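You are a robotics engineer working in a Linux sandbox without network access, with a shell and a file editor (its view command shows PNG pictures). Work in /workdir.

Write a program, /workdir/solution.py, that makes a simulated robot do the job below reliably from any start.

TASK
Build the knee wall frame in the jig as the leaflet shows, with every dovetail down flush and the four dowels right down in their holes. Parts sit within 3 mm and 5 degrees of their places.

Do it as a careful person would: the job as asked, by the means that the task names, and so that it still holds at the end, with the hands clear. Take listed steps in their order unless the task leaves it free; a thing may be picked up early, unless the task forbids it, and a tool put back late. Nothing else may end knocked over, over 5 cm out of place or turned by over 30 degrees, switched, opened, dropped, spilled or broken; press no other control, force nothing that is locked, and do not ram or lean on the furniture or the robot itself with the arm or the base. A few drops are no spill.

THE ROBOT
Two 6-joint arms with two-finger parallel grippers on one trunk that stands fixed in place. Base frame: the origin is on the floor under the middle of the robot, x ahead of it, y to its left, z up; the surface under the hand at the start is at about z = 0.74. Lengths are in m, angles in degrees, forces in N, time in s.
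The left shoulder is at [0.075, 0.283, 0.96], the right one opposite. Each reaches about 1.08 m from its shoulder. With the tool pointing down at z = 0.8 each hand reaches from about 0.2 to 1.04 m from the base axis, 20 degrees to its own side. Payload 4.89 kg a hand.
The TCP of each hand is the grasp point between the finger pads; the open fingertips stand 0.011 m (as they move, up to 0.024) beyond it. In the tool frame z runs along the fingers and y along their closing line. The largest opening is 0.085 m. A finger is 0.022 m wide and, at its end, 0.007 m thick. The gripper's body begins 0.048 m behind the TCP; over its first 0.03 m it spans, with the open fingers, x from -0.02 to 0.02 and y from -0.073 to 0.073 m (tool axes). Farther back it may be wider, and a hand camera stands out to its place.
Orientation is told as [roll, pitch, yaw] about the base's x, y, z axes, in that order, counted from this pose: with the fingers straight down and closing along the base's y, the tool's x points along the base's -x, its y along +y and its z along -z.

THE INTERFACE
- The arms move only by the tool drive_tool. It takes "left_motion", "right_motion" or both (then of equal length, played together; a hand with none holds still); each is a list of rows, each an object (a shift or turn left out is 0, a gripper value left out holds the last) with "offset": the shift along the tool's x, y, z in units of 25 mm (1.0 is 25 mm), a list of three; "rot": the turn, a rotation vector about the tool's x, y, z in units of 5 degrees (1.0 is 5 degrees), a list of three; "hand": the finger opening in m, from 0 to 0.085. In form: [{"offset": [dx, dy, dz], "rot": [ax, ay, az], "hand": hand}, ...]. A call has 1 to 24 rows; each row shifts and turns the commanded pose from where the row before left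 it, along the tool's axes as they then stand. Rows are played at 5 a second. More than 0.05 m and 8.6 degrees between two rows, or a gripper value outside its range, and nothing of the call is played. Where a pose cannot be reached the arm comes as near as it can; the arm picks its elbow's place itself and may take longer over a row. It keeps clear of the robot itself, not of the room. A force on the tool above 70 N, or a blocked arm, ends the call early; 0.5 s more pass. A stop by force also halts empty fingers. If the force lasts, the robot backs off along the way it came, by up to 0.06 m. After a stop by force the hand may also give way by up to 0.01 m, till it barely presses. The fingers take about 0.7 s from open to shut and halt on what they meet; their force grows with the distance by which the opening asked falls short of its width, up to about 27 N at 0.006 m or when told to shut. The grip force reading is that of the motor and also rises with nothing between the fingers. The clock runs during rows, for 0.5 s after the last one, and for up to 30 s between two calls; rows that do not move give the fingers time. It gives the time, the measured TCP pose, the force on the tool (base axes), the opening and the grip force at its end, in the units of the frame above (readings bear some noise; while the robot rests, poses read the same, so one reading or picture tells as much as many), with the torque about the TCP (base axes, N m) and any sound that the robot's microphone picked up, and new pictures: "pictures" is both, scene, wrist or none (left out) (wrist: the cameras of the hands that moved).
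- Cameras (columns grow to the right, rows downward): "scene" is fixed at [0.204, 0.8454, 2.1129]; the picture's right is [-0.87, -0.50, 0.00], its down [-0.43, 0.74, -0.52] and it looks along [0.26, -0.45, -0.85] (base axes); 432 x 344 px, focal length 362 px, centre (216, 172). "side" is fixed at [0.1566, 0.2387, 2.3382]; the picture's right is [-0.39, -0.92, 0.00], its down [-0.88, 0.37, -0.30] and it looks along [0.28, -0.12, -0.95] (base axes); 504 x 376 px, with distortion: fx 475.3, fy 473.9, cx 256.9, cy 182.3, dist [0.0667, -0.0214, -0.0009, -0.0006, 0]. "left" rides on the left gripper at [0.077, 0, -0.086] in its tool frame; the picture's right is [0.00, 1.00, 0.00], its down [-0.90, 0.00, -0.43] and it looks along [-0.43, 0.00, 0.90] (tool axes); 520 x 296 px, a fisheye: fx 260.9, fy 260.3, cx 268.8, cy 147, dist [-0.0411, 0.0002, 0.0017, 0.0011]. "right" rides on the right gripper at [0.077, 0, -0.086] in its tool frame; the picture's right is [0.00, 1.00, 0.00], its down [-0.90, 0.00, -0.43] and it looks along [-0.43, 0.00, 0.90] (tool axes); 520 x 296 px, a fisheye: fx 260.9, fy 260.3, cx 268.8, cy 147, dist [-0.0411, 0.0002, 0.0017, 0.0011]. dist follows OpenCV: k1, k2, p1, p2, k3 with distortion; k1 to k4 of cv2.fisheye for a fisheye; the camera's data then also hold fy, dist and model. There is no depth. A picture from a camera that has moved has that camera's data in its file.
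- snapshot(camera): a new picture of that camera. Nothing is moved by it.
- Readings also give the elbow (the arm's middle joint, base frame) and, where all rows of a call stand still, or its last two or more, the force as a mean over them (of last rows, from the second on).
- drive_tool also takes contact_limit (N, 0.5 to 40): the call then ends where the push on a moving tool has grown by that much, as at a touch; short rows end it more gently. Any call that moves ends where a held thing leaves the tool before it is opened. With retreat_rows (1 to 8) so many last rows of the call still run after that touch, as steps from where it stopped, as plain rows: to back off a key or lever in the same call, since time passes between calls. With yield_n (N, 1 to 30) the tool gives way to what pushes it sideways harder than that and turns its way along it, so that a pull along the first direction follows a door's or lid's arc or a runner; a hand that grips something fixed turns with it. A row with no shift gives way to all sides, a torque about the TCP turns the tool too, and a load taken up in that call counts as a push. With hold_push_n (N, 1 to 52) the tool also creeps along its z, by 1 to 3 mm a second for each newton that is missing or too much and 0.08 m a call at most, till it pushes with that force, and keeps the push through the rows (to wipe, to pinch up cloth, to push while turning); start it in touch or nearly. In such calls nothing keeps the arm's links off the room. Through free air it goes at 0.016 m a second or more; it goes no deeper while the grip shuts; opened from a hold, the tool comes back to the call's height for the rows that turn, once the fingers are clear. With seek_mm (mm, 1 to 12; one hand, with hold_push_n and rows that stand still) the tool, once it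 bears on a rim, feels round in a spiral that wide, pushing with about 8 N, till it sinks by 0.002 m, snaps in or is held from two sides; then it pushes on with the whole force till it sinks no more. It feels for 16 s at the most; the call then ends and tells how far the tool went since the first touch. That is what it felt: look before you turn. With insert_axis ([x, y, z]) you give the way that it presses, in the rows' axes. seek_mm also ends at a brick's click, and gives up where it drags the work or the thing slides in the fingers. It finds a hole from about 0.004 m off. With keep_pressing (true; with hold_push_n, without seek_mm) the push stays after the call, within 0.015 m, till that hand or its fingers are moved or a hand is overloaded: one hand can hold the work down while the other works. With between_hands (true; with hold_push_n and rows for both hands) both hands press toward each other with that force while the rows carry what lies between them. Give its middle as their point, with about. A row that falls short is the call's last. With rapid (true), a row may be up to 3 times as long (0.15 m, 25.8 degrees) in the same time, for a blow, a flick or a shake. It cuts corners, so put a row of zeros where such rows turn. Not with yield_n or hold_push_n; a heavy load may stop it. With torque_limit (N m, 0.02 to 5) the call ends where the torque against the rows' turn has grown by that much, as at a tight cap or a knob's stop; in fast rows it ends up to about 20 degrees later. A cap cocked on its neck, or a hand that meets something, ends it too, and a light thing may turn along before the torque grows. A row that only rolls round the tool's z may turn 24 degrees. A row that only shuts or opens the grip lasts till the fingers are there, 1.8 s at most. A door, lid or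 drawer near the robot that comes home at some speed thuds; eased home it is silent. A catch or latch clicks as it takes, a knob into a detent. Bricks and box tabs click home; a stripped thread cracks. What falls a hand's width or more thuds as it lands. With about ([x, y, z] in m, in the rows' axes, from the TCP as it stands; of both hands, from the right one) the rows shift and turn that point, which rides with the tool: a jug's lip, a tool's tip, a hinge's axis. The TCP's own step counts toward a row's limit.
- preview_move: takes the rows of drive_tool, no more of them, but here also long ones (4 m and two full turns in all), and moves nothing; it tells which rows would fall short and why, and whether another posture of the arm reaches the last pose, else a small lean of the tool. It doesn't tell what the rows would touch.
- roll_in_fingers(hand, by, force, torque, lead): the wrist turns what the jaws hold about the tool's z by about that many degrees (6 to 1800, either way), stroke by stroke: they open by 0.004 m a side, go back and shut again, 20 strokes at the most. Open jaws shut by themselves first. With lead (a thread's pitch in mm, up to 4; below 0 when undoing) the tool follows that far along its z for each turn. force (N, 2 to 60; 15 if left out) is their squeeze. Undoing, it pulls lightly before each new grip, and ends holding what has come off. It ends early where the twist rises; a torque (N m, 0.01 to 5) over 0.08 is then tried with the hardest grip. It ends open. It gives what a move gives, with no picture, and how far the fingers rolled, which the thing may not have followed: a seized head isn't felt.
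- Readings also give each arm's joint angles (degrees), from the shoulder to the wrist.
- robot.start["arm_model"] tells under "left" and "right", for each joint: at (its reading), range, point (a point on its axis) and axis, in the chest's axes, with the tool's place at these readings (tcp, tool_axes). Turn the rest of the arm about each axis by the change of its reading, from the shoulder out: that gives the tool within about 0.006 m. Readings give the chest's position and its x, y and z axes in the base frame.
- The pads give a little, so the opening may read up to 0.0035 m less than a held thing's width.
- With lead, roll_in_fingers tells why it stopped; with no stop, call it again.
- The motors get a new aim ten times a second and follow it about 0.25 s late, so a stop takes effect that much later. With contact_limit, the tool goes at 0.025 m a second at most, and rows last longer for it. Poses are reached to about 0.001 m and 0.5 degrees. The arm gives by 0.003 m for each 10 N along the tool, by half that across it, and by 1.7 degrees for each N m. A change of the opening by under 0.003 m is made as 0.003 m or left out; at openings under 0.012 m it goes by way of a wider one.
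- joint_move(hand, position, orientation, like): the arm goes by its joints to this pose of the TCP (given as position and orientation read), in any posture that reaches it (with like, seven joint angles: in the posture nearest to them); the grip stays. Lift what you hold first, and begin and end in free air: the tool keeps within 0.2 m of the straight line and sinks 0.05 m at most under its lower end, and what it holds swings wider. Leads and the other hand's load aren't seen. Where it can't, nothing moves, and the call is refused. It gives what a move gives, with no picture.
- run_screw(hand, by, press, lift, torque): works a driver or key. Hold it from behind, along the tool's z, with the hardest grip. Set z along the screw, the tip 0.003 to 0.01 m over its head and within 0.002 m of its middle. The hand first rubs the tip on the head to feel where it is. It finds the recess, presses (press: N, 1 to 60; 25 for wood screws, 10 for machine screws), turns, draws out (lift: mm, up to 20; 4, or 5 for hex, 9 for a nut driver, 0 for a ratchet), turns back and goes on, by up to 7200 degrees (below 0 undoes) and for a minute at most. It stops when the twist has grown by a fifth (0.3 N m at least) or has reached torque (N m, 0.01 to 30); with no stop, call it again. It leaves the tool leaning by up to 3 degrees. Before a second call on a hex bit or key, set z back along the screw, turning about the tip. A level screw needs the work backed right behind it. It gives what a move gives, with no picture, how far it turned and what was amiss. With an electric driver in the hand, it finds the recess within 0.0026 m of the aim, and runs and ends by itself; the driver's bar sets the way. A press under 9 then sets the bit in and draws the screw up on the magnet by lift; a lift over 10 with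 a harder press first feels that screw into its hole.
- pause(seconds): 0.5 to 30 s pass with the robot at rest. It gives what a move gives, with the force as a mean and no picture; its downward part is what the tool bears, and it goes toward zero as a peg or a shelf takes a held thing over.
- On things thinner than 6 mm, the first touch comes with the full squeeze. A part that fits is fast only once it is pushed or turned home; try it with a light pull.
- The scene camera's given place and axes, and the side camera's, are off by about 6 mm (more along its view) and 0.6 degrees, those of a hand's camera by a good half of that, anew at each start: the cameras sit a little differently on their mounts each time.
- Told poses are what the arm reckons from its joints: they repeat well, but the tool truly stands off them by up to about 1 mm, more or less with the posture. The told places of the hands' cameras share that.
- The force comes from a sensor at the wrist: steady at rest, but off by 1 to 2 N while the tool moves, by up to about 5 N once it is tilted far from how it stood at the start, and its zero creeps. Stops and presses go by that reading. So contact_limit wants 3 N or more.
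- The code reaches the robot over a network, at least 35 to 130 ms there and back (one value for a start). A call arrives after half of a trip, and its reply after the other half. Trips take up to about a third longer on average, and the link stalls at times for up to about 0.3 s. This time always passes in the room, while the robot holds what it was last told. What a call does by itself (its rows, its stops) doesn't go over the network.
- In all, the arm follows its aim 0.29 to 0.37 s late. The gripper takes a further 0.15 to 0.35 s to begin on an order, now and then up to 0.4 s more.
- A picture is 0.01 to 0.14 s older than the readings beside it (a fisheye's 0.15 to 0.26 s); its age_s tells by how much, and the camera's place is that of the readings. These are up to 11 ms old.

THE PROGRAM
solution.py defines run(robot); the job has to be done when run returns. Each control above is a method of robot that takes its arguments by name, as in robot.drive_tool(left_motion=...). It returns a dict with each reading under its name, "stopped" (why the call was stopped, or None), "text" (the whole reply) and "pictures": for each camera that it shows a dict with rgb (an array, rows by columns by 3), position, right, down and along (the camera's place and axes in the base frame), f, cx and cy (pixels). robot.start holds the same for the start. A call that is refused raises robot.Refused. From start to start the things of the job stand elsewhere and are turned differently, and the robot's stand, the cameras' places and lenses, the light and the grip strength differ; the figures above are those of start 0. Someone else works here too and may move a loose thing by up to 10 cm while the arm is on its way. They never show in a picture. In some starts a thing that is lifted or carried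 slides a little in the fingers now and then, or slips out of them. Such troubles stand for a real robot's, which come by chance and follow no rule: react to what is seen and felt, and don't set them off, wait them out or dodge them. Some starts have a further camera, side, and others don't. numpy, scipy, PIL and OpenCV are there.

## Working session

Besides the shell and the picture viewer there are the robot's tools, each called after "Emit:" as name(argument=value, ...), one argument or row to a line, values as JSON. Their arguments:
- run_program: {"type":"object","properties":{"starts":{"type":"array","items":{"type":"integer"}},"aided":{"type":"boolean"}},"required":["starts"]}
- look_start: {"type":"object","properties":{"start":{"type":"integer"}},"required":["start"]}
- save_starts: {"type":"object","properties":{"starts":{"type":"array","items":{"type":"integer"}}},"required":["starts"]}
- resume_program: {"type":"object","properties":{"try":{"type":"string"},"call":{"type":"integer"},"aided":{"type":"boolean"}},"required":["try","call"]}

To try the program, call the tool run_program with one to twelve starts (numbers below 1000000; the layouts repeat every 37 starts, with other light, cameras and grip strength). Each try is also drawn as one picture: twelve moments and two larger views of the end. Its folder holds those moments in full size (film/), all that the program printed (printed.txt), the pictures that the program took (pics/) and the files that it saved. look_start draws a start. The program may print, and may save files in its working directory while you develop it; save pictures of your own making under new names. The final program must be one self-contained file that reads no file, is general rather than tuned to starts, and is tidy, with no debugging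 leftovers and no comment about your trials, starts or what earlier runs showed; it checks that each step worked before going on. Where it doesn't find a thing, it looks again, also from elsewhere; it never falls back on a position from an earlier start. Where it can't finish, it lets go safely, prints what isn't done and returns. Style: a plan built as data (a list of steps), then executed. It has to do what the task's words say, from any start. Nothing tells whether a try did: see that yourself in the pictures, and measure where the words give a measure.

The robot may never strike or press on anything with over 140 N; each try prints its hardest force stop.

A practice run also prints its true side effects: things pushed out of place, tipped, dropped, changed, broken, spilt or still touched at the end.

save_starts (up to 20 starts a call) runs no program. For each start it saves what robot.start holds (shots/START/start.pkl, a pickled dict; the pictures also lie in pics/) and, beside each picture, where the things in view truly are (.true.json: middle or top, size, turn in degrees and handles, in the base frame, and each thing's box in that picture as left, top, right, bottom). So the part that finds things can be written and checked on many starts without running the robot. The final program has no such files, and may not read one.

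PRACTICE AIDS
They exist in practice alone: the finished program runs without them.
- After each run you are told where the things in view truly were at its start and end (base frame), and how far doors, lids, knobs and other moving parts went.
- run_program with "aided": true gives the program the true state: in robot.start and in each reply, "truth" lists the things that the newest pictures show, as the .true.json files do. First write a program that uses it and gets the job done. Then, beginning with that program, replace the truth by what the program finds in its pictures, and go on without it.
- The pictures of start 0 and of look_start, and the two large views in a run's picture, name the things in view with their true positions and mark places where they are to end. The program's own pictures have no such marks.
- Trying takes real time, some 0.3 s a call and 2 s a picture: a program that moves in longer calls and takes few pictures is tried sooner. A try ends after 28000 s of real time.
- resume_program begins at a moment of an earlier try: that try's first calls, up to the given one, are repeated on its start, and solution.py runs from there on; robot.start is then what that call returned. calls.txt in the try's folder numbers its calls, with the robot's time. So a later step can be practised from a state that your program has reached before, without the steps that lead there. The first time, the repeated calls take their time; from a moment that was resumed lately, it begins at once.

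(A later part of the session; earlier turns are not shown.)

Emit:
run_program(
  starts=[147,148,149,150,151,152,153,154,155,156,157,158],
  aided=true,
)

```text
start 147: the program ran to its end; ended at 925 s after 437 calls; force stops 0; side effects: none; picture: runs/025_start147/film.png
truly, at the start (base frame, m): wall plate middle [0.56, 0.452, 0.772], turned 177.0 degrees; wall plate middle [0.643, -0.176, 0.772], turned 0.0 degrees; end stud middle [0.52, 0.614, 0.772], turned 1.0 degrees; end stud middle [0.548, -0.248, 0.772], turned -2.0 degrees; jamb stud middle [0.498, 0.541, 0.772], turned -5.0 degrees; jamb stud middle [0.51, -0.308, 0.772], turned 0.0 degrees; hatch rail middle [0.461, 0.724, 0.772], turned -31.0 degrees; hatch rail middle [0.672, -0.438, 0.772], turned 27.0 degrees; dovetailed nogging middle [0.697, 0.762, 0.771], turned -147.0 degrees; dovetailed nogging middle [0.959, -0.039, 0.771], turned 153.0 degrees; jack stud middle [0.761, 0.648, 0.771], turned 139.0 degrees; jack stud middle [0.474, -0.42, 0.771], turned 142.0 degrees; locating dowel middle [0.845, 0.087, 0.777], turned -90.0 degrees; locating dowel middle [0.845, 0.042, 0.777], turned -90.0 degrees; locating dowel middle [0.845, -0.003, 0.777], turned -90.0 degrees; locating dowel middle [0.845, -0.048, 0.777], turned -90.0 degrees
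truly, at the end (base frame, m): wall plate middle [0.756, 0.15, 0.784], turned 90.0 degrees; wall plate middle [0.394, 0.149, 0.784], turned -90.0 degrees; end stud middle [0.574, 0.371, 0.784], turned 0.0 degrees; end stud middle [0.575, -0.071, 0.784], turned -180.0 degrees; jamb stud middle [0.575, 0.251, 0.784], turned 0.0 degrees; jamb stud middle [0.575, 0.048, 0.784], turned -180.0 degrees; hatch rail middle [0.487, 0.15, 0.784], turned -90.0 degrees; hatch rail middle [0.662, 0.15, 0.784], turned 90.0 degrees; dovetailed nogging middle [0.574, 0.311, 0.783], turned 90.0 degrees; dovetailed nogging middle [0.575, -0.011, 0.783], turned -90.0 degrees; jack stud middle [0.709, 0.15, 0.783], turned -180.0 degrees; jack stud middle [0.44, 0.15, 0.783], turned -180.0 degrees; locating dowel middle [0.764, 0.312, 0.807], turned -89.0 degrees; locating dowel middle [0.765, -0.01, 0.807], turned -90.0 degrees; locating dowel middle [0.386, 0.31, 0.807], turned 88.0 degrees; locating dowel middle [0.387, -0.012, 0.807], turned -90.0 degrees
Setback: the hatch rail is no longer where it was.
Setback: the left arm was stopped: stopped in row 9 (left hand): the held thing left the tool; the commanded pose is now the measured one.
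The frame is built and dowelled.

start 148: the program ran to its end; ended at 736 s after 349 calls; force stops 0; side effects: none; picture: runs/025_start148/film.png
truly, at the start (base frame, m): wall plate middle [0.565, 0.362, 0.772], turned -180.0 degrees; wall plate middle [0.556, -0.24, 0.772], turned 0.0 degrees; end stud middle [0.52, 0.513, 0.772], turned 0.0 degrees; end stud middle [0.551, -0.316, 0.772], turned -177.0 degrees; jamb stud middle [0.596, 0.436, 0.772], turned 5.0 degrees; jamb stud middle [0.527, -0.411, 0.772], turned 1.0 degrees; hatch rail middle [0.435, 0.631, 0.772], turned 177.0 degrees; hatch rail middle [0.609, -0.555, 0.772], turned 131.0 degrees; dovetailed nogging middle [0.779, 0.635, 0.771], turned 76.0 degrees; dovetailed nogging middle [0.889, -0.348, 0.771], turned -179.0 degrees; jack stud middle [0.635, 0.605, 0.771], turned -174.0 degrees; jack stud middle [0.375, -0.528, 0.771], turned -130.0 degrees; locating dowel middle [0.845, -0.013, 0.777], turned -90.0 degrees; locating dowel middle [0.845, -0.058, 0.777], turned -90.0 degrees; locating dowel middle [0.845, -0.103, 0.777], turned -90.0 degrees; locating dowel middle [0.845, -0.148, 0.777], turned -90.0 degrees
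truly, at the end (base frame, m): wall plate middle [0.756, 0.05, 0.784], turned 90.0 degrees; wall plate middle [0.394, 0.05, 0.784], turned -90.0 degrees; end stud middle [0.575, 0.271, 0.784], turned 0.0 degrees; end stud middle [0.575, -0.17, 0.784], turned 180.0 degrees; jamb stud middle [0.575, 0.151, 0.784], turned 0.0 degrees; jamb stud middle [0.576, -0.051, 0.784], turned 180.0 degrees; hatch rail middle [0.487, 0.05, 0.784], turned -90.0 degrees; hatch rail middle [0.663, 0.05, 0.784], turned 90.0 degrees; dovetailed nogging middle [0.575, 0.211, 0.783], turned 90.0 degrees; dovetailed nogging middle [0.575, -0.111, 0.783], turned -90.0 degrees; jack stud middle [0.71, 0.05, 0.783], turned 180.0 degrees; jack stud middle [0.441, 0.05, 0.783], turned -180.0 degrees; locating dowel middle [0.764, 0.212, 0.807], turned -90.0 degrees; locating dowel middle [0.385, 0.212, 0.807], turned -91.0 degrees; locating dowel middle [0.764, -0.111, 0.807], turned -90.0 degrees; locating dowel middle [0.386, -0.11, 0.807], turned -90.0 degrees
The frame is built and dowelled.

start 149: the program ran to its end; ended at 761 s after 354 calls; force stops 0; side effects: none; picture: runs/025_start149/film.png
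truly, at the start (base frame, m): wall plate middle [0.539, 0.42, 0.772], turned 177.0 degrees; wall plate middle [0.623, -0.236, 0.772], turned 0.0 degrees; end stud middle [0.454, 0.538, 0.772], turned 1.0 degrees; end stud middle [0.48, -0.297, 0.772], turned 0.0 degrees; jamb stud middle [0.653, 0.724, 0.772], turned 1.0 degrees; jamb stud middle [0.467, -0.365, 0.772], turned -3.0 degrees; hatch rail middle [0.368, 0.686, 0.772], turned 147.0 degrees; hatch rail middle [0.776, -0.413, 0.772], turned -164.0 degrees; dovetailed nogging middle [0.714, 0.596, 0.771], turned -2.0 degrees; dovetailed nogging middle [0.757, -0.307, 0.771], turned -168.0 degrees; jack stud middle [0.644, 0.659, 0.771], turned 174.0 degrees; jack stud middle [0.562, -0.491, 0.771], turned -153.0 degrees; locating dowel middle [0.795, 0.037, 0.777], turned -90.0 degrees; locating dowel middle [0.795, -0.008, 0.777], turned -90.0 degrees; locating dowel middle [0.795, -0.053, 0.777], turned -90.0 degrees; locating dowel middle [0.795, -0.098, 0.777], turned -90.0 degrees
truly, at the end (base frame, m): wall plate middle [0.344, 0.1, 0.784], turned -90.0 degrees; wall plate middle [0.706, 0.1, 0.784], turned 90.0 degrees; end stud middle [0.524, 0.321, 0.784], turned 0.0 degrees; end stud middle [0.525, -0.121, 0.784], turned -180.0 degrees; jamb stud middle [0.525, 0.201, 0.784], turned 0.0 degrees; jamb stud middle [0.526, -0.001, 0.784], turned -180.0 degrees; hatch rail middle [0.613, 0.1, 0.784], turned 90.0 degrees; hatch rail middle [0.438, 0.1, 0.784], turned -90.0 degrees; dovetailed nogging middle [0.525, 0.261, 0.783], turned -90.0 degrees; dovetailed nogging middle [0.525, -0.061, 0.783], turned 90.0 degrees; jack stud middle [0.66, 0.1, 0.783], turned -180.0 degrees; jack stud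 middle [0.39, 0.1, 0.783], turned 180.0 degrees; locating dowel middle [0.714, 0.261, 0.807], turned -90.0 degrees; locating dowel middle [0.336, 0.261, 0.807], turned -90.0 degrees; locating dowel middle [0.715, -0.061, 0.807], turned -90.0 degrees; locating dowel middle [0.337, -0.061, 0.807], turned -90.0 degrees
The frame is built and dowelled.

start 150: the program ran to its end; ended at 783 s after 376 calls; force stops 0; side effects: none; picture: runs/025_start150/film.png
truly, at the start (base frame, m): wall plate middle [0.636, 0.307, 0.772], turned -179.0 degrees; wall plate middle [0.606, -0.323, 0.772], turned 1.0 degrees; end stud middle [0.529, 0.465, 0.772], turned 5.0 degrees; end stud middle [0.552, -0.387, 0.772], turned -3.0 degrees; jamb stud middle [0.569, 0.375, 0.772], turned 4.0 degrees; jamb stud middle [0.589, -0.463, 0.772], turned 3.0 degrees; hatch rail middle [0.552, 0.614, 0.772], turned -1.0 degrees; hatch rail middle [0.651, -0.595, 0.772], turned -178.0 degrees; dovetailed nogging middle [0.737, 0.602, 0.771], turned 135.0 degrees; dovetailed nogging middle [0.855, -0.467, 0.771], turned -14.0 degrees; jack stud middle [0.86, 0.571, 0.771], turned 73.0 degrees; jack stud middle [0.455, -0.578, 0.771], turned 124.0 degrees; locating dowel middle [0.895, -0.063, 0.777], turned -90.0 degrees; locating dowel middle [0.895, -0.108, 0.777], turned -90.0 degrees; locating dowel middle [0.895, -0.153, 0.777], turned -90.0 degrees; locating dowel middle [0.895, -0.198, 0.777], turned -90.0 degrees
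truly, at the end (base frame, m): wall plate middle [0.806, 0.0, 0.784], turned 90.0 degrees; wall plate middle [0.444, 0.0, 0.784], turned -90.0 degrees; end stud middle [0.625, 0.221, 0.784], turned 0.0 degrees; end stud middle [0.625, -0.221, 0.784], turned -180.0 degrees; jamb stud middle [0.625, 0.101, 0.784], turned 0.0 degrees; jamb stud middle [0.625, -0.101, 0.784], turned 180.0 degrees; hatch rail middle [0.537, 0.0, 0.784], turned -90.0 degrees; hatch rail middle [0.713, 0.0, 0.784], turned 90.0 degrees; dovetailed nogging middle [0.625, 0.161, 0.783], turned -90.0 degrees; dovetailed nogging middle [0.625, -0.161, 0.783], turned 90.0 degrees; jack stud middle [0.759, 0.0, 0.783], turned -180.0 degrees; jack stud middle [0.491, 0.0, 0.783], turned -180.0 degrees; locating dowel middle [0.814, 0.161, 0.807], turned -91.0 degrees; locating dowel middle [0.435, 0.161, 0.807], turned -92.0 degrees; locating dowel middle [0.814, -0.161, 0.807], turned -90.0 degrees; locating dowel middle [0.436, -0.161, 0.807], turned -89.0 degrees
Setback: the jack stud is not in the fingers.
The frame is built and dowelled.

start 151: the program ran to its end; ended at 813 s after 358 calls; force stops 0; side effects: none; picture: runs/025_start151/film.png
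truly, at the start (base frame, m): wall plate middle [0.658, 0.262, 0.772], turned -174.0 degrees; wall plate middle [0.723, -0.349, 0.772], turned -178.0 degrees; end stud middle [0.605, 0.432, 0.772], turned 0.0 degrees; end stud middle [0.608, -0.437, 0.772], turned -2.0 degrees; jamb stud middle [0.594, 0.349, 0.772], turned 2.0 degrees; jamb stud middle [0.66, -0.508, 0.772], turned 0.0 degrees; hatch rail middle [0.626, 0.524, 0.772], turned -176.0 degrees; hatch rail middle [0.621, -0.686, 0.772], turned -2.0 degrees; dovetailed nogging middle [0.826, 0.476, 0.771], turned -83.0 degrees; dovetailed nogging middle [0.488, -0.591, 0.771], turned -165.0 degrees; jack stud middle [0.902, 0.511, 0.771], turned -80.0 degrees; jack stud middle [0.684, -0.601, 0.771], turned -171.0 degrees; locating dowel middle [0.945, -0.113, 0.777], turned -90.0 degrees; locating dowel middle [0.945, -0.158, 0.777], turned -90.0 degrees; locating dowel middle [0.945, -0.203, 0.777], turned -90.0 degrees; locating dowel middle [0.945, -0.248, 0.777], turned -90.0 degrees
truly, at the end (base frame, m): wall plate middle [0.494, -0.051, 0.784], turned -90.0 degrees; wall plate middle [0.856, -0.05, 0.784], turned 90.0 degrees; end stud middle [0.674, 0.171, 0.784], turned 0.0 degrees; end stud middle [0.676, -0.271, 0.784], turned -180.0 degrees; jamb stud middle [0.675, 0.051, 0.784], turned 0.0 degrees; jamb stud middle [0.675, -0.151, 0.784], turned -180.0 degrees; hatch rail middle [0.587, -0.051, 0.784], turned -90.0 degrees; hatch rail middle [0.762, -0.05, 0.784], turned 90.0 degrees; dovetailed nogging middle [0.675, 0.11, 0.783], turned 90.0 degrees; dovetailed nogging middle [0.675, -0.211, 0.783], turned -89.0 degrees; jack stud middle [0.809, -0.05, 0.783], turned 0.0 degrees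; jack stud middle [0.541, -0.051, 0.783], turned 180.0 degrees; locating dowel middle [0.864, 0.111, 0.807], turned -90.0 degrees; locating dowel middle [0.486, 0.111, 0.807], turned -90.0 degrees; locating dowel middle [0.865, -0.21, 0.807], turned -90.0 degrees; locating dowel middle [0.486, -0.212, 0.807], turned -90.0 degrees
The frame is built and dowelled.

start 152: the program ran to its end; ended at 801 s after 389 calls; force stops 0; side effects: none; picture: runs/025_start152/film.png
truly, at the start (base frame, m): wall plate middle [0.613, 0.416, 0.772], turned -174.0 degrees; wall plate middle [0.59, -0.205, 0.772], turned 1.0 degrees; end stud middle [0.527, 0.581, 0.772], turned -1.0 degrees; end stud middle [0.498, -0.274, 0.772], turned 0.0 degrees; jamb stud middle [0.524, 0.501, 0.772], turned 1.0 degrees; jamb stud middle [0.519, -0.356, 0.772], turned -1.0 degrees; hatch rail middle [0.598, 0.701, 0.772], turned -3.0 degrees; hatch rail middle [0.665, -0.424, 0.772], turned -4.0 degrees; dovetailed nogging middle [0.833, 0.685, 0.771], turned -102.0 degrees; dovetailed nogging middle [0.905, -0.274, 0.771], turned 132.0 degrees; jack stud middle [0.793, 0.528, 0.771], turned 169.0 degrees; jack stud middle [0.47, -0.461, 0.771], turned -66.0 degrees; locating dowel middle [0.845, 0.037, 0.777], turned -90.0 degrees; locating dowel middle [0.845, -0.008, 0.777], turned -90.0 degrees; locating dowel middle [0.845, -0.053, 0.777], turned -90.0 degrees; locating dowel middle [0.845, -0.098, 0.777], turned -90.0 degrees
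truly, at the end (base frame, m): wall plate middle [0.393, 0.1, 0.784], turned -90.0 degrees; wall plate middle [0.756, 0.1, 0.784], turned 90.0 degrees; end stud middle [0.575, 0.321, 0.784], turned 0.0 degrees; end stud middle [0.576, -0.121, 0.784], turned 180.0 degrees; jamb stud middle [0.575, 0.201, 0.784], turned 0.0 degrees; jamb stud middle [0.575, -0.001, 0.784], turned 180.0 degrees; hatch rail middle [0.487, 0.1, 0.784], turned -90.0 degrees; hatch rail middle [0.663, 0.1, 0.784], turned 90.0 degrees; dovetailed nogging middle [0.575, 0.261, 0.783], turned -90.0 degrees; dovetailed nogging middle [0.576, -0.061, 0.783], turned 90.0 degrees; jack stud middle [0.71, 0.1, 0.783], turned -180.0 degrees; jack stud middle [0.44, 0.1, 0.783], turned 0.0 degrees; locating dowel middle [0.847, 0.254, 0.746], turned -90.0 degrees; locating dowel middle [0.385, 0.261, 0.807], turned -90.0 degrees; locating dowel middle [0.765, -0.061, 0.807], turned -90.0 degrees; locating dowel middle [0.386, -0.061, 0.807], turned -89.0 degrees
Setback: the nogging is not in the fingers.
The frame is built and dowelled.

start 153: the program ran to its end; ended at 877 s after 401 calls; force stops 0; side effects: none; picture: runs/025_start153/film.png
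truly, at the start (base frame, m): wall plate middle [0.718, 0.3, 0.772], turned 180.0 degrees; wall plate middle [0.753, -0.305, 0.772], turned -4.0 degrees; end stud middle [0.613, 0.453, 0.772], turned -1.0 degrees; end stud middle [0.631, -0.4, 0.772], turned 0.0 degrees; jamb stud middle [0.642, 0.373, 0.772], turned -2.0 degrees; jamb stud middle [0.593, -0.465, 0.772], turned 3.0 degrees; hatch rail middle [0.597, 0.607, 0.772], turned 47.0 degrees; hatch rail middle [0.753, -0.584, 0.772], turned 162.0 degrees; dovetailed nogging middle [0.879, 0.563, 0.771], turned 148.0 degrees; dovetailed nogging middle [0.874, -0.457, 0.771], turned 177.0 degrees; jack stud middle [0.917, 0.417, 0.771], turned -36.0 degrees; jack stud middle [0.559, -0.558, 0.771], turned 111.0 degrees; locating dowel middle [0.945, -0.063, 0.777], turned -90.0 degrees; locating dowel middle [0.945, -0.108, 0.777], turned -90.0 degrees; locating dowel middle [0.945, -0.153, 0.777], turned -90.0 degrees; locating dowel middle [0.945, -0.198, 0.777], turned -90.0 degrees
truly, at the end (base frame, m): wall plate middle [0.856, 0.0, 0.784], turned 90.0 degrees; wall plate middle [0.494, 0.0, 0.784], turned -90.0 degrees; end stud middle [0.675, 0.221, 0.784], turned 0.0 degrees; end stud middle [0.674, -0.221, 0.784], turned -180.0 degrees; jamb stud middle [0.675, 0.101, 0.784], turned 0.0 degrees; jamb stud middle [0.675, -0.101, 0.784], turned -180.0 degrees; hatch rail middle [0.763, -0.001, 0.784], turned 90.0 degrees; hatch rail middle [0.587, 0.0, 0.784], turned -90.0 degrees; dovetailed nogging middle [0.675, 0.161, 0.783], turned 90.0 degrees; dovetailed nogging middle [0.674, -0.161, 0.783], turned 90.0 degrees; jack stud middle [0.809, 0.0, 0.783], turned 0.0 degrees; jack stud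 middle [0.54, 0.0, 0.783], turned 0.0 degrees; locating dowel middle [0.864, 0.161, 0.807], turned -89.0 degrees; locating dowel middle [0.486, 0.161, 0.807], turned -90.0 degrees; locating dowel middle [0.864, -0.161, 0.807], turned -90.0 degrees; locating dowel middle [0.486, -0.161, 0.807], turned -90.0 degrees
Setback: the right arm was stopped: stopped in row 5 (right hand): the held thing left the tool; the commanded pose is now the measured one.
Setback: the right arm was stopped: stopped in row 9 (right hand): the held thing left the tool; the commanded pose is now the measured one.
The frame is built and dowelled.

start 154: the program ran to its end; ended at 829 s after 382 calls; force stops 0; side effects: none; picture: runs/025_start154/film.png
truly, at the start (base frame, m): wall plate middle [0.697, 0.254, 0.772], turned -180.0 degrees; wall plate middle [0.677, -0.352, 0.772], turned 1.0 degrees; end stud middle [0.63, 0.42, 0.772], turned 0.0 degrees; end stud middle [0.598, -0.425, 0.772], turned -3.0 degrees; jamb stud middle [0.694, 0.34, 0.772], turned -8.0 degrees; jamb stud middle [0.631, -0.508, 0.772], turned 2.0 degrees; hatch rail middle [0.542, 0.483, 0.772], turned -176.0 degrees; hatch rail middle [0.695, -0.627, 0.772], turned 4.0 degrees; dovetailed nogging middle [0.76, 0.519, 0.771], turned 27.0 degrees; dovetailed nogging middle [1.096, -0.267, 0.771], turned 44.0 degrees; jack stud middle [0.893, 0.543, 0.771], turned -79.0 degrees; jack stud middle [0.508, -0.594, 0.771], turned 19.0 degrees; locating dowel middle [0.945, -0.113, 0.777], turned -90.0 degrees; locating dowel middle [0.945, -0.158, 0.777], turned -90.0 degrees; locating dowel middle [0.945, -0.203, 0.777], turned -90.0 degrees; locating dowel middle [0.945,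 -0.248, 0.777], turned -90.0 degrees
truly, at the end (base frame, m): wall plate middle [0.494, -0.05, 0.784], turned -90.0 degrees; wall plate middle [0.856, -0.05, 0.784], turned 90.0 degrees; end stud middle [0.675, 0.171, 0.784], turned 0.0 degrees; end stud middle [0.675, -0.271, 0.784], turned -180.0 degrees; jamb stud middle [0.675, 0.051, 0.784], turned 0.0 degrees; jamb stud middle [0.675, -0.151, 0.784], turned -180.0 degrees; hatch rail middle [0.587, -0.05, 0.784], turned -90.0 degrees; hatch rail middle [0.763, -0.05, 0.784], turned 90.0 degrees; dovetailed nogging middle [0.675, 0.11, 0.783], turned 90.0 degrees; dovetailed nogging middle [0.675, -0.211, 0.783], turned -90.0 degrees; jack stud middle [0.81, -0.05, 0.783], turned 0.0 degrees; jack stud middle [0.54, -0.05, 0.783], turned 0.0 degrees; locating dowel middle [0.864, 0.112, 0.807], turned -90.0 degrees; locating dowel middle [0.486, 0.111, 0.807], turned -90.0 degrees; locating dowel middle [0.864, -0.21, 0.807], turned -90.0 degrees; locating dowel middle [0.486, -0.211, 0.807], turned -90.0 degrees
Setback: the right arm was stopped: stopped in row 13 (right hand): the held thing left the tool; the commanded pose is now the measured one.
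Setback: the nogging did not go right down.
The frame is built and dowelled.

start 155: the program ran to its end; ended at 795 s after 378 calls; force stops 0; side effects: none; picture: runs/025_start155/film.png
truly, at the start (base frame, m): wall plate middle [0.565, 0.345, 0.772], turned -180.0 degrees; wall plate middle [0.577, -0.249, 0.772], turned 1.0 degrees; end stud middle [0.522, 0.51, 0.772], turned 0.0 degrees; end stud middle [0.551, -0.334, 0.772], turned 178.0 degrees; jamb stud middle [0.535, 0.446, 0.772], turned -1.0 degrees; jamb stud middle [0.521, -0.413, 0.772], turned 2.0 degrees; hatch rail middle [0.439, 0.622, 0.772], turned 28.0 degrees; hatch rail middle [0.577, -0.542, 0.772], turned -11.0 degrees; dovetailed nogging middle [0.612, 0.645, 0.771], turned -134.0 degrees; dovetailed nogging middle [0.849, -0.459, 0.771], turned -158.0 degrees; jack stud middle [0.848, 0.595, 0.771], turned -36.0 degrees; jack stud middle [0.413, -0.524, 0.771], turned -121.0 degrees; locating dowel middle [0.845, -0.013, 0.777], turned -90.0 degrees; locating dowel middle [0.845, -0.058, 0.777], turned -90.0 degrees; locating dowel middle [0.845, -0.103, 0.777], turned -90.0 degrees; locating dowel middle [0.845, -0.148, 0.777], turned -90.0 degrees
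truly, at the end (base frame, m): wall plate middle [0.394, 0.05, 0.784], turned -90.0 degrees; wall plate middle [0.756, 0.049, 0.784], turned 90.0 degrees; end stud middle [0.575, 0.27, 0.784], turned 0.0 degrees; end stud middle [0.575, -0.172, 0.784], turned 180.0 degrees; jamb stud middle [0.575, 0.151, 0.784], turned 0.0 degrees; jamb stud middle [0.576, -0.052, 0.784], turned -180.0 degrees; hatch rail middle [0.664, 0.05, 0.784], turned 90.0 degrees; hatch rail middle [0.487, 0.049, 0.784], turned -90.0 degrees; dovetailed nogging middle [0.575, 0.21, 0.783], turned -90.0 degrees; dovetailed nogging middle [0.575, -0.112, 0.783], turned 90.0 degrees; jack stud middle [0.71, 0.05, 0.783], turned 0.0 degrees; jack stud middle [0.44, 0.049, 0.783], turned -180.0 degrees; locating dowel middle [0.764, 0.21, 0.807], turned -90.0 degrees; locating dowel middle [0.386, 0.211, 0.807], turned -90.0 degrees; locating dowel middle [0.764, -0.111, 0.807], turned -90.0 degrees; locating dowel middle [0.386, -0.111, 0.807], turned -90.0 degrees
Setback: the nogging is not in the fingers.
The frame is built and dowelled.

start 156: the program ran to its end; ended at 1068 s after 491 calls; force stops 0; side effects: none; picture: runs/025_start156/film.png
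truly, at the start (base frame, m): wall plate middle [0.633, 0.36, 0.772], turned -179.0 degrees; wall plate middle [0.761, -0.26, 0.772], turned 0.0 degrees; end stud middle [0.565, 0.538, 0.772], turned 7.0 degrees; end stud middle [0.592, -0.341, 0.772], turned 2.0 degrees; jamb stud middle [0.604, 0.458, 0.772], turned 0.0 degrees; jamb stud middle [0.642, -0.41, 0.772], turned -2.0 degrees; hatch rail middle [0.481, 0.656, 0.772], turned 20.0 degrees; hatch rail middle [0.737, -0.544, 0.772], turned 155.0 degrees; dovetailed nogging middle [0.736, 0.668, 0.771], turned -30.0 degrees; dovetailed nogging middle [0.976, -0.354, 0.771], turned -13.0 degrees; jack stud middle [0.872, 0.509, 0.771], turned -178.0 degrees; jack stud middle [0.486, -0.517, 0.771], turned 1.0 degrees; locating dowel middle [0.895, -0.103, 0.777], turned -90.0 degrees; locating dowel middle [0.895, -0.148, 0.777], turned -90.0 degrees
truly, at the end (base frame, m): wall plate middle [0.444, 0.049, 0.784], turned -90.0 degrees; wall plate middle [0.806, 0.05, 0.784], turned 90.0 degrees; end stud middle [0.624, 0.27, 0.784], turned 0.0 degrees; end stud middle [0.626, -0.172, 0.784], turned -180.0 degrees; jamb stud middle [0.625, 0.151, 0.784], turned 0.0 degrees; jamb stud middle [0.625, -0.052, 0.784], turned -180.0 degrees; hatch rail middle [0.537, 0.05, 0.784], turned -90.0 degrees; hatch rail middle [0.713, 0.05, 0.784], turned 90.0 degrees; dovetailed nogging middle [0.625, 0.21, 0.783], turned 90.0 degrees; dovetailed nogging middle [0.626, -0.112, 0.783], turned 90.0 degrees; jack stud middle [0.76, 0.05, 0.783], turned 180.0 degrees; jack stud middle [0.491, 0.05, 0.783], turned 0.0 degrees; locating dowel middle [0.814, 0.211, 0.807], turned -90.0 degrees; locating dowel middle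 [0.435, 0.21, 0.807], turned -90.0 degrees; locating dowel middle [0.815, -0.111, 0.807], turned -90.0 degrees; locating dowel middle [0.437, -0.112, 0.807], turned -90.0 degrees
Setback: the right arm was stopped: stopped in row 20 (right hand): the held thing left the tool; the commanded pose is now the measured one.
Setback: the left arm was stopped: stopped in row 11 (left hand): the held thing left the tool; the commanded pose is now the measured one.
The frame is built and dowelled.

start 157: the program ran to its end; ended at 743 s after 348 calls; force stops 0; side effects: none; picture: runs/025_start157/film.png
truly, at the start (base frame, m): wall plate middle [0.512, 0.364, 0.772], turned 178.0 degrees; wall plate middle [0.561, -0.281, 0.772], turned 1.0 degrees; end stud middle [0.514, 0.514, 0.772], turned -1.0 degrees; end stud middle [0.493, -0.354, 0.772], turned 3.0 degrees; jamb stud middle [0.487, 0.449, 0.772], turned 0.0 degrees; jamb stud middle [0.53, -0.422, 0.772], turned -1.0 degrees; hatch rail middle [0.38, 0.6, 0.772], turned 1.0 degrees; hatch rail middle [0.528, -0.51, 0.772], turned 164.0 degrees; dovetailed nogging middle [0.641, 0.615, 0.771], turned -19.0 degrees; dovetailed nogging middle [0.864, -0.366, 0.771], turned 168.0 degrees; jack stud middle [0.733, 0.479, 0.771], turned 82.0 degrees; jack stud middle [0.37, -0.523, 0.771], turned 7.0 degrees; locating dowel middle [0.795, -0.013, 0.777], turned -90.0 degrees; locating dowel middle [0.795, -0.058, 0.777], turned -90.0 degrees; locating dowel middle [0.795, -0.103, 0.777], turned -90.0 degrees; locating dowel middle [0.795, -0.148, 0.777], turned -90.0 degrees
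truly, at the end (base frame, m): wall plate middle [0.344, 0.05, 0.784], turned -90.0 degrees; wall plate middle [0.706, 0.051, 0.784], turned 90.0 degrees; end stud middle [0.525, 0.271, 0.784], turned 0.0 degrees; end stud middle [0.525, -0.171, 0.784], turned -180.0 degrees; jamb stud middle [0.526, 0.151, 0.784], turned 0.0 degrees; jamb stud middle [0.525, -0.051, 0.784], turned -180.0 degrees; hatch rail middle [0.437, 0.049, 0.784], turned -90.0 degrees; hatch rail middle [0.613, 0.05, 0.784], turned 90.0 degrees; dovetailed nogging middle [0.525, 0.211, 0.783], turned -90.0 degrees; dovetailed nogging middle [0.525, -0.111, 0.783], turned 90.0 degrees; jack stud middle [0.66, 0.05, 0.783], turned 0.0 degrees; jack stud middle [0.39, 0.05, 0.783], turned 0.0 degrees; locating dowel middle [0.714, 0.212, 0.807], turned -90.0 degrees; locating dowel middle [0.336, 0.211, 0.807], turned -90.0 degrees; locating dowel middle [0.714, -0.11, 0.807], turned -90.0 degrees; locating dowel middle [0.336, -0.111, 0.807], turned -90.0 degrees
The frame is built and dowelled.

start 158: the program ran to its end; ended at 1027 s after 466 calls; force stops 0; side effects: none; picture: runs/025_start158/film.png
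truly, at the start (base frame, m): wall plate middle [0.573, 0.255, 0.772], turned -177.0 degrees; wall plate middle [0.622, -0.346, 0.772], turned 0.0 degrees; end stud middle [0.555, 0.425, 0.772], turned 0.0 degrees; end stud middle [0.495, -0.414, 0.772], turned 5.0 degrees; jamb stud middle [0.608, 0.361, 0.772], turned 1.0 degrees; jamb stud middle [0.532, -0.51, 0.772], turned 0.0 degrees; hatch rail middle [0.446, 0.544, 0.772], turned 39.0 degrees; hatch rail middle [0.681, -0.628, 0.772], turned 23.0 degrees; dovetailed nogging middle [0.694, 0.545, 0.771], turned 34.0 degrees; dovetailed nogging middle [0.796, -0.47, 0.771], turned 178.0 degrees; jack stud middle [0.83, 0.459, 0.771], turned 36.0 degrees; jack stud middle [0.527, -0.641, 0.771], turned -62.0 degrees; locating dowel middle [0.845, -0.113, 0.777], turned -90.0 degrees; locating dowel middle [0.845, -0.158, 0.777], turned -90.0 degrees; locating dowel middle [0.845, -0.203, 0.777], turned -90.0 degrees; locating dowel middle [0.845, -0.248, 0.777], turned -90.0 degrees
truly, at the end (base frame, m): wall plate middle [0.394, -0.05, 0.784], turned -90.0 degrees; wall plate middle [0.756, -0.049, 0.784], turned 90.0 degrees; end stud middle [0.575, 0.171, 0.784], turned 0.0 degrees; end stud middle [0.575, -0.27, 0.784], turned -180.0 degrees; jamb stud middle [0.574, 0.051, 0.784], turned 0.0 degrees; jamb stud middle [0.575, -0.151, 0.784], turned -180.0 degrees; hatch rail middle [0.487, -0.05, 0.784], turned -90.0 degrees; hatch rail middle [0.662, -0.05, 0.784], turned 90.0 degrees; dovetailed nogging middle [0.575, 0.111, 0.783], turned -91.0 degrees; dovetailed nogging middle [0.575, -0.21, 0.783], turned 90.0 degrees; jack stud middle [0.71, -0.05, 0.783], turned 0.0 degrees; jack stud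 middle [0.44, -0.05, 0.783], turned 0.0 degrees; locating dowel middle [0.386, 0.111, 0.807], turned -70.0 degrees; locating dowel middle [0.764, 0.112, 0.807], turned -90.0 degrees; locating dowel middle [0.764, -0.21, 0.807], turned -121.0 degrees; locating dowel middle [0.385, -0.211, 0.807], turned -78.0 degrees
Setback: the left arm was stopped: stopped in row 5 (left hand): the held thing left the tool; the commanded pose is now the measured one.
Setback: the right arm was stopped: stopped in row 4 (right hand): the held thing left the tool; the commanded pose is now the measured one.
The frame is built and dowelled.
```

```bash
cd /workdir; awk '/== dowel at \(\+0.189, \+0.161\)/{p=1} p' runs/025_start152/log.txt | cut -c1-230 | head -60
```

```text
== dowel at (+0.189, +0.161) in the jig
   route dowel left cost 60 open 0.028 grip [-0.0 0.0 1.5][180.0 0.0 180.0] grasp [844.7 37.5 811.5][-0.0 0.0 -0.0] seat [763.7 260.9 840.0][0.0 -0.0 0.0]
#347 r t713 n3 [764.1 -61.2 930.6] [-0.2 0.0 -0.3] F[0.5 0.1 -0.3] T[-0.02 0.06 0.00] g0.0  
#348 r t718 n19 [351.8 -621.0 1098.8] [-0.2 0.0 0.2] F[0.8 -0.1 -0.4] T[0.01 0.11 0.00] g0.0  
#349 l t722 n21 [844.0 37.5 951.4] [0.1 -0.1 0.1] F[-0.3 -1.1 -0.5] T[0.15 -0.03 0.00] g28.0  
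#350 pic left [('locat', [0.845, 0.037, 0.777], -90.0, 0), ('locat', [0.845, -0.008, 0.777], -90.0, 0)]
   fit  dowel moved [0.47 -0.25 0.00 -0.00 0.00 0.00] sup [0.98 0.98] [845.2 37.2 810.0][-0.0 0.0 -0.0] 
#351 l t725 n6 [845.0 37.2 856.7] [-0.3 0.3 -0.4] F[-0.3 -0.8 -0.2] T[0.11 -0.03 0.00] g28.0  
#352 l t728 n11 [845.2 37.0 811.7] [0.1 0.0 0.1] F[-0.3 -1.3 -0.1] T[0.16 -0.06 0.02] g28.0 {'contact_limit': 8} 
#353 l t730 n2 [845.2 37.0 811.8] [0.1 0.0 0.1] F[-0.3 -1.2 0.0] T[0.16 -0.07 0.02] g12.0  
#354 l t731 n5 [845.0 37.1 841.3] [0.1 0.0 0.1] F[-0.2 -1.2 -1.3] T[0.14 -0.04 -0.02] g12.0  
#355 l t733 n6 [845.0 36.7 922.0] [0.1 0.1 0.1] F[-0.2 -1.2 -0.6] T[0.16 -0.03 0.00] g12.0  
#356 l t735 n9 [824.6 260.8 921.1] [0.1 0.0 0.1] F[-0.4 -1.0 -0.5] T[0.13 -0.07 0.00] g12.0  
#357 pic left [('locat', [0.824, 0.26, 0.887], -90.0, 0)]
   held Dowel moved [-3.3 0.0 -30.3 -0.1 -15.7 -0.0] sup [0.96 0.55] [821.3 260.6 889.0][-0.3 -16.0 0.2] tool [3.4 0.0 32.1][179.9 15.7 -180.0]
   fit  Hole moved [0.48 0.05 -0.00 0.00 0.00 0.00] sup [0.91 0.99] [764.2 260.9 815.0][0.0 -0.0 0.0] 
#358 l t738 n4 [775.3 260.7 919.9] [0.4 15.8 0.2] F[-0.1 -1.2 -0.5] T[0.19 0.00 -0.05] g12.0  
#359 l t739 n2 [777.1 261.2 918.8] [-0.3 15.7 0.0] F[0.0 -1.5 0.1] T[0.22 -0.02 -0.07] g12.0  
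#360 l t740 n2 [775.2 260.7 918.8] [0.1 15.4 0.1] F[-0.3 -1.1 -0.4] T[0.17 -0.05 -0.04] g12.0  
#361 l t744 n19 [776.2 260.5 878.7] [0.3 15.8 0.1] F[0.6 -1.3 1.2] T[0.17 -0.08 -0.06] g12.0 {'contact_limit': 9} stopped in row 17 (left hand): the force on the tool changed by as much as was asked; the commanded pose now lies on
#362 l t746 n6 [777.0 260.7 878.2] [0.2 15.9 0.1] F[0.2 -1.1 0.1] T[0.20 -0.08 -0.08] g12.0 {'contact_limit': 9} stopped in row 4 (left hand): the force on the tool changed by as much as was asked; the commanded pose now lies on t
#363 l t747 n2 [775.6 260.6 878.3] [0.2 15.9 0.1] F[0.2 -1.1 -0.7] T[0.17 0.04 -0.04] g27.6  
#364 l t749 n8 [813.6 260.7 1012.6] [-0.2 16.0 0.0] F[0.1 -1.0 -0.5] T[0.17 0.03 -0.06] g27.6  
#365 l t751 n5 [723.7 261.5 930.1] [0.1 -0.3 0.1] F[0.1 -0.8 -0.7] T[0.11 0.01 -0.01] g85.2  
#366 pic left 
   fit  dowel moved [0.03 -0.41 -0.21 -0.00 0.00 0.00] sup [0.50 0.55] [763.8 260.5 877.8][0.0 -0.0 0.0] 
#367 l t754 n3 [764.7 260.6 951.8] [0.0 0.1 -0.2] F[-0.6 -1.1 -0.6] T[0.14 -0.08 0.00] g0.0  
#368 l t756 n4 [763.4 260.4 911.7] [0.0 0.1 -0.2] F[-0.6 -1.1 -0.3] T[0.14 -0.08 0.00] g0.0  
#369 l t760 n18 [763.3 260.8 862.0] [0.0 0.1 0.3] F[-0.4 -1.1 -0.2] T[0.15 -0.06 0.00] g0.0 {'contact_limit': 18} 
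#370 l t761 n3 [763.4 260.7 912.6] [0.0 -0.1 0.3] F[0.1 -0.7 -0.5] T[0.08 0.02 0.01] g0.0  
== dowel at (-0.189, +0.161) in the jig
   route dowel left cost 38 open 0.028 grip [-1.9 0.0 3.4][180.0 -10.0 180.0] grasp [842.2 -7.8 813.0][0.0 -10.0 -0.0] seat [385.7 260.7 840.0][0.0 -0.0 0.0]
#371 l t763 n3 [762.8 260.9 929.6] [0.0 -0.1 0.3] F[-0.3 -0.9 -0.6] T[0.12 -0.04 -0.01] g0.0  
#372 l t765 n8 [817.9 -7.7 950.5] [0.2 -9.7 0.1] F[-0.5 -1.2 -0.5] T[0.13 -0.08 0.02] g28.0  
#373 pic left [('locat', [0.845, -0.008, 0.777], -90.0, 0)]
   fit  dowel moved [0.29 0.31 0.00 -0.00 0.00 -0.00] sup [0.98 0.98] [845.0 -7.5 810.0][-0.0 0.0 -0.0] 
#374 l t768 n6 [835.4 -7.8 858.0] [-0.1 -10.1 -0.2] F[-0.3 -0.7 -0.7] T[0.08 -0.06 0.01] g28.0  
#375 l t769 n2 [834.6 -7.0 856.9] [-0.1 -10.1 0.2] F[-0.5 -0.7 -1.0] T[0.09 -0.10 0.02] g28.0  
#376 l t772 n10 [842.3 -8.2 812.9] [-0.1 -10.1 0.2] F[-0.7 -0.8 -0.9] T[0.07 -0.13 0.03] g28.0 {'contact_limit': 8} 
#377 l t773 n2 [842.3 -8.0 812.9] [-0.1 -10.1 -0.3] F[-0.5 -0.7 -0.3] T[0.09 -0.09 0.03] g12.0  
#378 l t775 n5 [842.3 -8.2 842.8] [-0.1 -10.1 -0.3] F[-0.6 -0.9 -0.9] T[0.11 -0.11 0.02] g12.0  
#379 l t777 n6 [842.7 -8.3 922.7] [0.1 -9.8 -0.4] F[-0.9 -1.1 -0.9] T[0.14 -0.15 0.03] g12.0  
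#380 l t780 n15 [819.4 389.2 923.5] [0.2 -10.2 0.4] F[-0.4 -1.2 -0.6] T[0.15 -0.06 0.03] g12.0  
#381 l t784 n16 [384.3 390.2 922.5] [-0.3 -10.2 0.0] F[-0.4 -0.7 -0.9] T[0.09 -0.07 0.00] g12.0  
#382 pic left [('locat', [0.387, 0.39, 0.887], -90.0, 0)]
   held Dowel moved [0.0 -0.1 1.0 -0.1 -0.1 -0.0] sup [0.60 0.99] [387.2 390.0 920.5][-0.4 -0.3 -0.1] tool [-2.3 -0.1 2.4][179.9 -10.0 180.0]
   fit  Hole moved [-0.10 0.34 -0.00 0.00 0.00 0.00] sup [0.99 0.99] [385.6 261.0 815.0][0.0 -0.0 0.0] 
#383 l t788 n8 [382.8 261.7 891.2] [0.1 -9.9 0.0] F[0.0 -0.6 -0.6] T[0.07 -0.01 0.02] g12.0  
#384 l t792 n19 [383.0 261.4 842.8] [0.1 -9.9 0.0] F[0.5 -1.0 0.3] T[0.05 -0.16 0.03] g12.0 {'contact_limit': 9} stopped in row 19 (left hand): the force on the tool changed by as much as was asked; the commanded pose now lies on 
#385 l t794 n2 [383.0 261.4 842.8] [0.1 -9.9 0.0] F[-0.9 -0.9 -0.4] T[0.09 -0.12 0.02] g27.6  
#386 l t796 n9 [359.2 261.0 980.4] [0.1 -9.9 0.0] F[-0.6 -0.7 -0.5] T[0.08 -0.11 0.01] g27.6  
#387 l t797 n3 [345.2 261.2 930.3] [-0.2 0.1 0.0] F[-0.4 -1.0 -0.3] T[0.13 -0.04 0.01] g84.8  
#388 pic left [('locat', [0.385, 0.261, 0.807], -90.0, 0)]
   fit  dowel moved [0.22 0.42 -0.67 0.00 -0.00 -0.00] sup [0.97 0.98] [386.0 261.1 839.3][0.0 -0.0 0.0] 
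#389 l t801 n11 [350.4 620.1 1100.0] [0.1 -0.1 0.0] F[-0.2 -1.1 -0.8] T[0.15 -0.02 0.00] g84.8  
!! The frame is built and dowelled.
cpu 28
```

View /workdir/runs/025_start152/film.png

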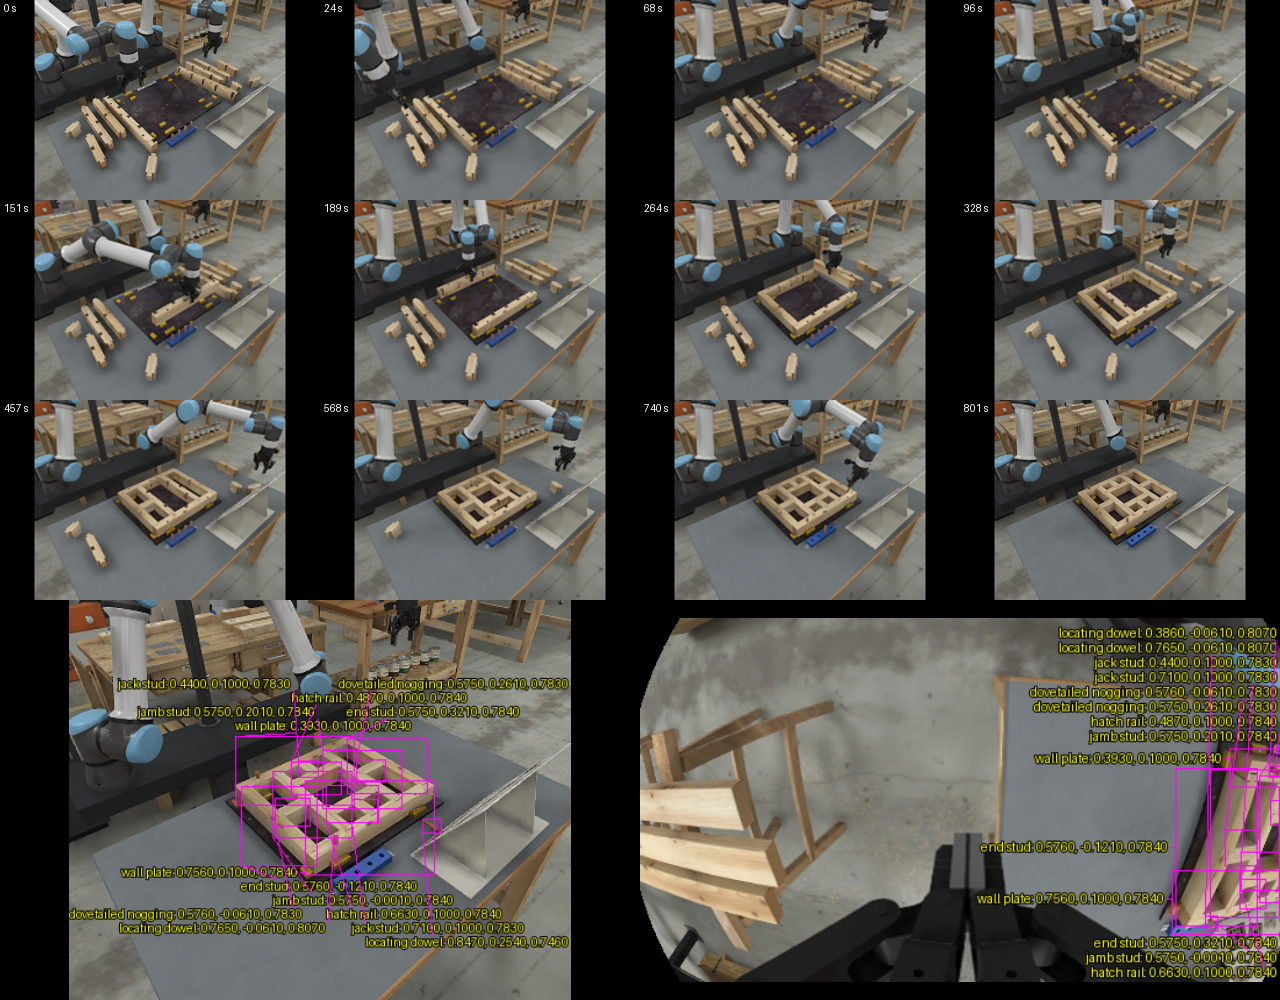

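```bash
cd /workdir/tmp; cat rp.py; python3 rp.py 025_start152 2 2 357 366 382 388; sed -n 60,180p ../src/b_vis.py
```

```text
import pickle,glob,re,numpy as np
from PIL import Image
def load(run):
    d=f'/workdir/runs/{run}'
    st,rec=pickle.load(open(d+'/rec.pkl','rb'))
    files=sorted([f for f in glob.glob(d+'/pics/*.png') if not f.split('/')[-1].startswith('000')],key=lambda f:int(f.split('/')[-1].split('_')[0]))
    k=0
    for r in rec:
        if isinstance(r,dict):
            for h,p in r['pictures'].items():
                assert files[k].endswith(h+'.png'),(files[k],h)
                p['file']=files[k]; k+=1
    return st,rec
def pic(r):
    h,p=list(r['pictures'].items())[0]
    p['rgb']=np.array(Image.open(p['file']).convert('RGB')); return h,p
if __name__=='__main__':
    import sys
    from mont import mont
    st,rec=load(sys.argv[1])
    mont([pic(rec[int(n)-1])[1]['file'] for n in sys.argv[4:]],'/workdir/tmp/m.png',int(sys.argv[2]),float(sys.argv[3]),0)
        return cv2.remap(self.field if held else self.clear, pixels, None, cv2.INTER_NEAREST) > 0

    def look_at(self, points, raw=False):
        """The colour at a grid of points in the base frame, and which of them are in clear view."""
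        pixels = self.project(apply(inverse(self.pose), points))
        return cv2.remap(self.rgb if raw else self.image, pixels, None, cv2.INTER_LINEAR), self.shows(pixels)


def table_grey(views):
    grid = Grid((0.7, 0), (0.4, 0.65), 0.01)
    colours = np.vstack([colour[seen] for colour, seen in (view.look_at(grid.at(TABLE), raw=True) for view in views)])
    warmth = colours[:, 0] / (colours[:, 2] + 1e-3)
    cool = colours[warmth < np.median(warmth)]
    low, high = np.percentile(cool[:, 1], (60, 85))
    return np.median(cool[(cool[:, 1] >= low) & (cool[:, 1] <= high)], axis=0)


# ---------------------------------------------------------------- fitting shapes to edges

@dataclass
class Match:
    """How far (in pixels) the edges in a picture lie from those of a thing, and what moves them."""
    offset: np.ndarray
    weight: np.ndarray
    found: np.ndarray
    crosswise: np.ndarray
    by_thing: np.ndarray
    by_camera: np.ndarray


def step_height(drop, shape, held):
    """How strong an edge is. A timber's flanks, and its top under the hand, lie in shade: there any change counts."""
    shaded = isinstance(shape, Bar if held else Solid)
    return np.linalg.norm(drop, axis=-1) * 0.7 if shaded else drop @ shape.colour


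def match_edges(view, image, camera, thing, reach, held):
    """Looks across each of the thing's edges for the strongest step within reach pixels."""
    shape, relative = thing.shape, inverse(camera) @ thing.pose
    edges = shape.edges(inverse(relative)[:3, 3])
    rotation, focal = relative[:3, :3], view.lens["f"]
    points = apply(relative, edges.points)
    pixels = view.project(points)
    seen = view.shows(pixels[None], held)[0]
    if seen.sum() < 4:
        return None
    points, pixels, rays = points[seen], pixels[seen], unit(points[seen])
    normal = unit(np.cross(rays, edges.along[seen] @ rotation.T))
    normal *= np.sign(np.sum(normal * (edges.outward[seen] @ rotation.T), axis=1))[:, None]
    across = view.project(rays + normal / focal) - pixels
    along = view.project(rays + np.cross(normal, rays) / focal) - pixels
    steps = np.arange(-reach - 1, reach + 1.01, 0.25, dtype=np.float32)
    lines = pixels[:, None] + steps[:, None] * across[:, None]
    profile = sum(cv2.remap(image, lines + k * along[:, None], None, cv2.INTER_CUBIC) for k in (-1, 0, 1)) / 3
    drop = step_height(profile[:, :-6] - profile[:, 6:], shape, held)
    peak = np.clip(drop.argmax(axis=1), 1, drop.shape[1] - 2)
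    before, top, after = (drop[np.arange(len(peak)), peak + k] for k in (-1, 0, 1))
    found = (top > shape.contrast) & (top >= before) & (top >= after)
    offset = steps[3:-3][peak] + 0.125 * np.clip((before - after) / (before - 2 * top + after - 1e-9), -1, 1)
    gain = normal * focal / np.linalg.norm(points, axis=1)[:, None]
    own = gain @ rotation
    return Match(offset, edges.weight[seen], found, edges.crosswise[seen],
                 np.c_[own, np.radians(np.cross(edges.points[seen], own))],
                 -np.c_[gain, np.radians(np.cross(points, gain))])


def fit(views, things, reaches=(6, 4, 3, 2, 2), calibrate=False, held=False):
    """Moves the things, and with calibrate the camera mounts, until their edges lie on those seen.

    Each thing's support is then the share of its edges that the pictures bear out.
    """
    cameras = list(dict.fromkeys(view.camera for view in views))
    wobble = (3e-4,) * 3 + (0.04,) * 3 if len(views) > 1 else (1e-6,) * 6
    mount = (0.004, 0.004, 0.007) + (0.5,) * 3 if calibrate else (1e-6,) * 6
    slack = np.array([thing.slack for thing in things] + [wobble] * len(views) + [mount] * len(cameras))
    twists = np.zeros(slack.shape)
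    poses, mounts = [thing.pose for thing in things], [camera.mount for camera in cameras]
    images = [view.image for view in views]
    for reach in reaches:
        normal, gradient = np.diag(slack.ravel() ** -2.0), -(twists / slack ** 2).ravel()
        tally = np.zeros((len(things), 2, 2))
        for (v, view), (t, thing) in product(enumerate(views, len(things)), enumerate(things)):
            match = match_edges(view, images[v - len(things)], view.pose @ twisted(twists[v]), thing, reach, held)
            if match is None:
                continue
            blocks = (t, v, len(things) + len(views) + cameras.index(view.camera))
            columns = np.concatenate([6 * block + np.arange(6) for block in blocks])
            jacobian = np.hstack([match.by_thing, match.by_camera, match.by_camera])
            scale = reach / 4
            weight = match.weight * match.found / (scale ** 2 + match.offset ** 2)
            normal[np.ix_(columns, columns)] += jacobian.T @ (jacobian * weight[:, None])
            gradient[columns] += jacobian.T @ (weight * match.offset)
            near = match.found & (np.abs(match.offset) < 0.6 * reach)
            np.add.at(tally[t], match.crosswise.astype(int), np.c_[match.weight * near, match.weight])
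        twists += np.linalg.solve(normal, gradient).reshape(-1, 6)
        for thing, start, twist, counts in zip(things, poses, twists, tally):
            thing.pose = start @ twisted(twist)
            thing.support = (counts[:, 0] + 0.15) / (counts[:, 1] + 0.3)
        for camera, start, twist in zip(cameras, mounts, twists[-len(cameras):]):
            camera.mount = start @ twisted(twist)


def scan(views, thing, poses, straddle, held=False):
    """Puts the thing at the one of many poses at which its edges show best."""
    poses, scores = np.array(poses), np.zeros((len(poses), 2, 2))
    for view in views:
        image = cv2.GaussianBlur(view.image, (0, 0), 1.5)
        edges = thing.shape.edges(apply(inverse(thing.pose), view.pose[:3, 3]))
        groups = np.c_[edges.crosswise, ~edges.crosswise] * edges.weight[:, None]
        for first in range(0, len(poses), 1000):
            relative = inverse(view.pose) @ poses[first:first + 1000]
            inner, outer = (view.project((edges.points + k * straddle * edges.outward) @ relative[:, :3, :3].mT
                                         + relative[:, None, :3, 3]) for k in (-1, 1))
            seen = view.shows(outer, held)
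            drop = cv2.remap(image, inner, None, cv2.INTER_LINEAR) - cv2.remap(image, outer, None, cv2.INTER_LINEAR)
            strength = np.tanh(step_height(drop, thing.shape, held) / 0.3) * seen
            scores[first:first + 1000] += np.dstack([strength @ groups, seen @ groups])
    thing.pose = poses[np.sum(scores[..., 0] / (scores[..., 1] + 3), axis=1).argmax()]


def find_held(view, shape, grip):
```

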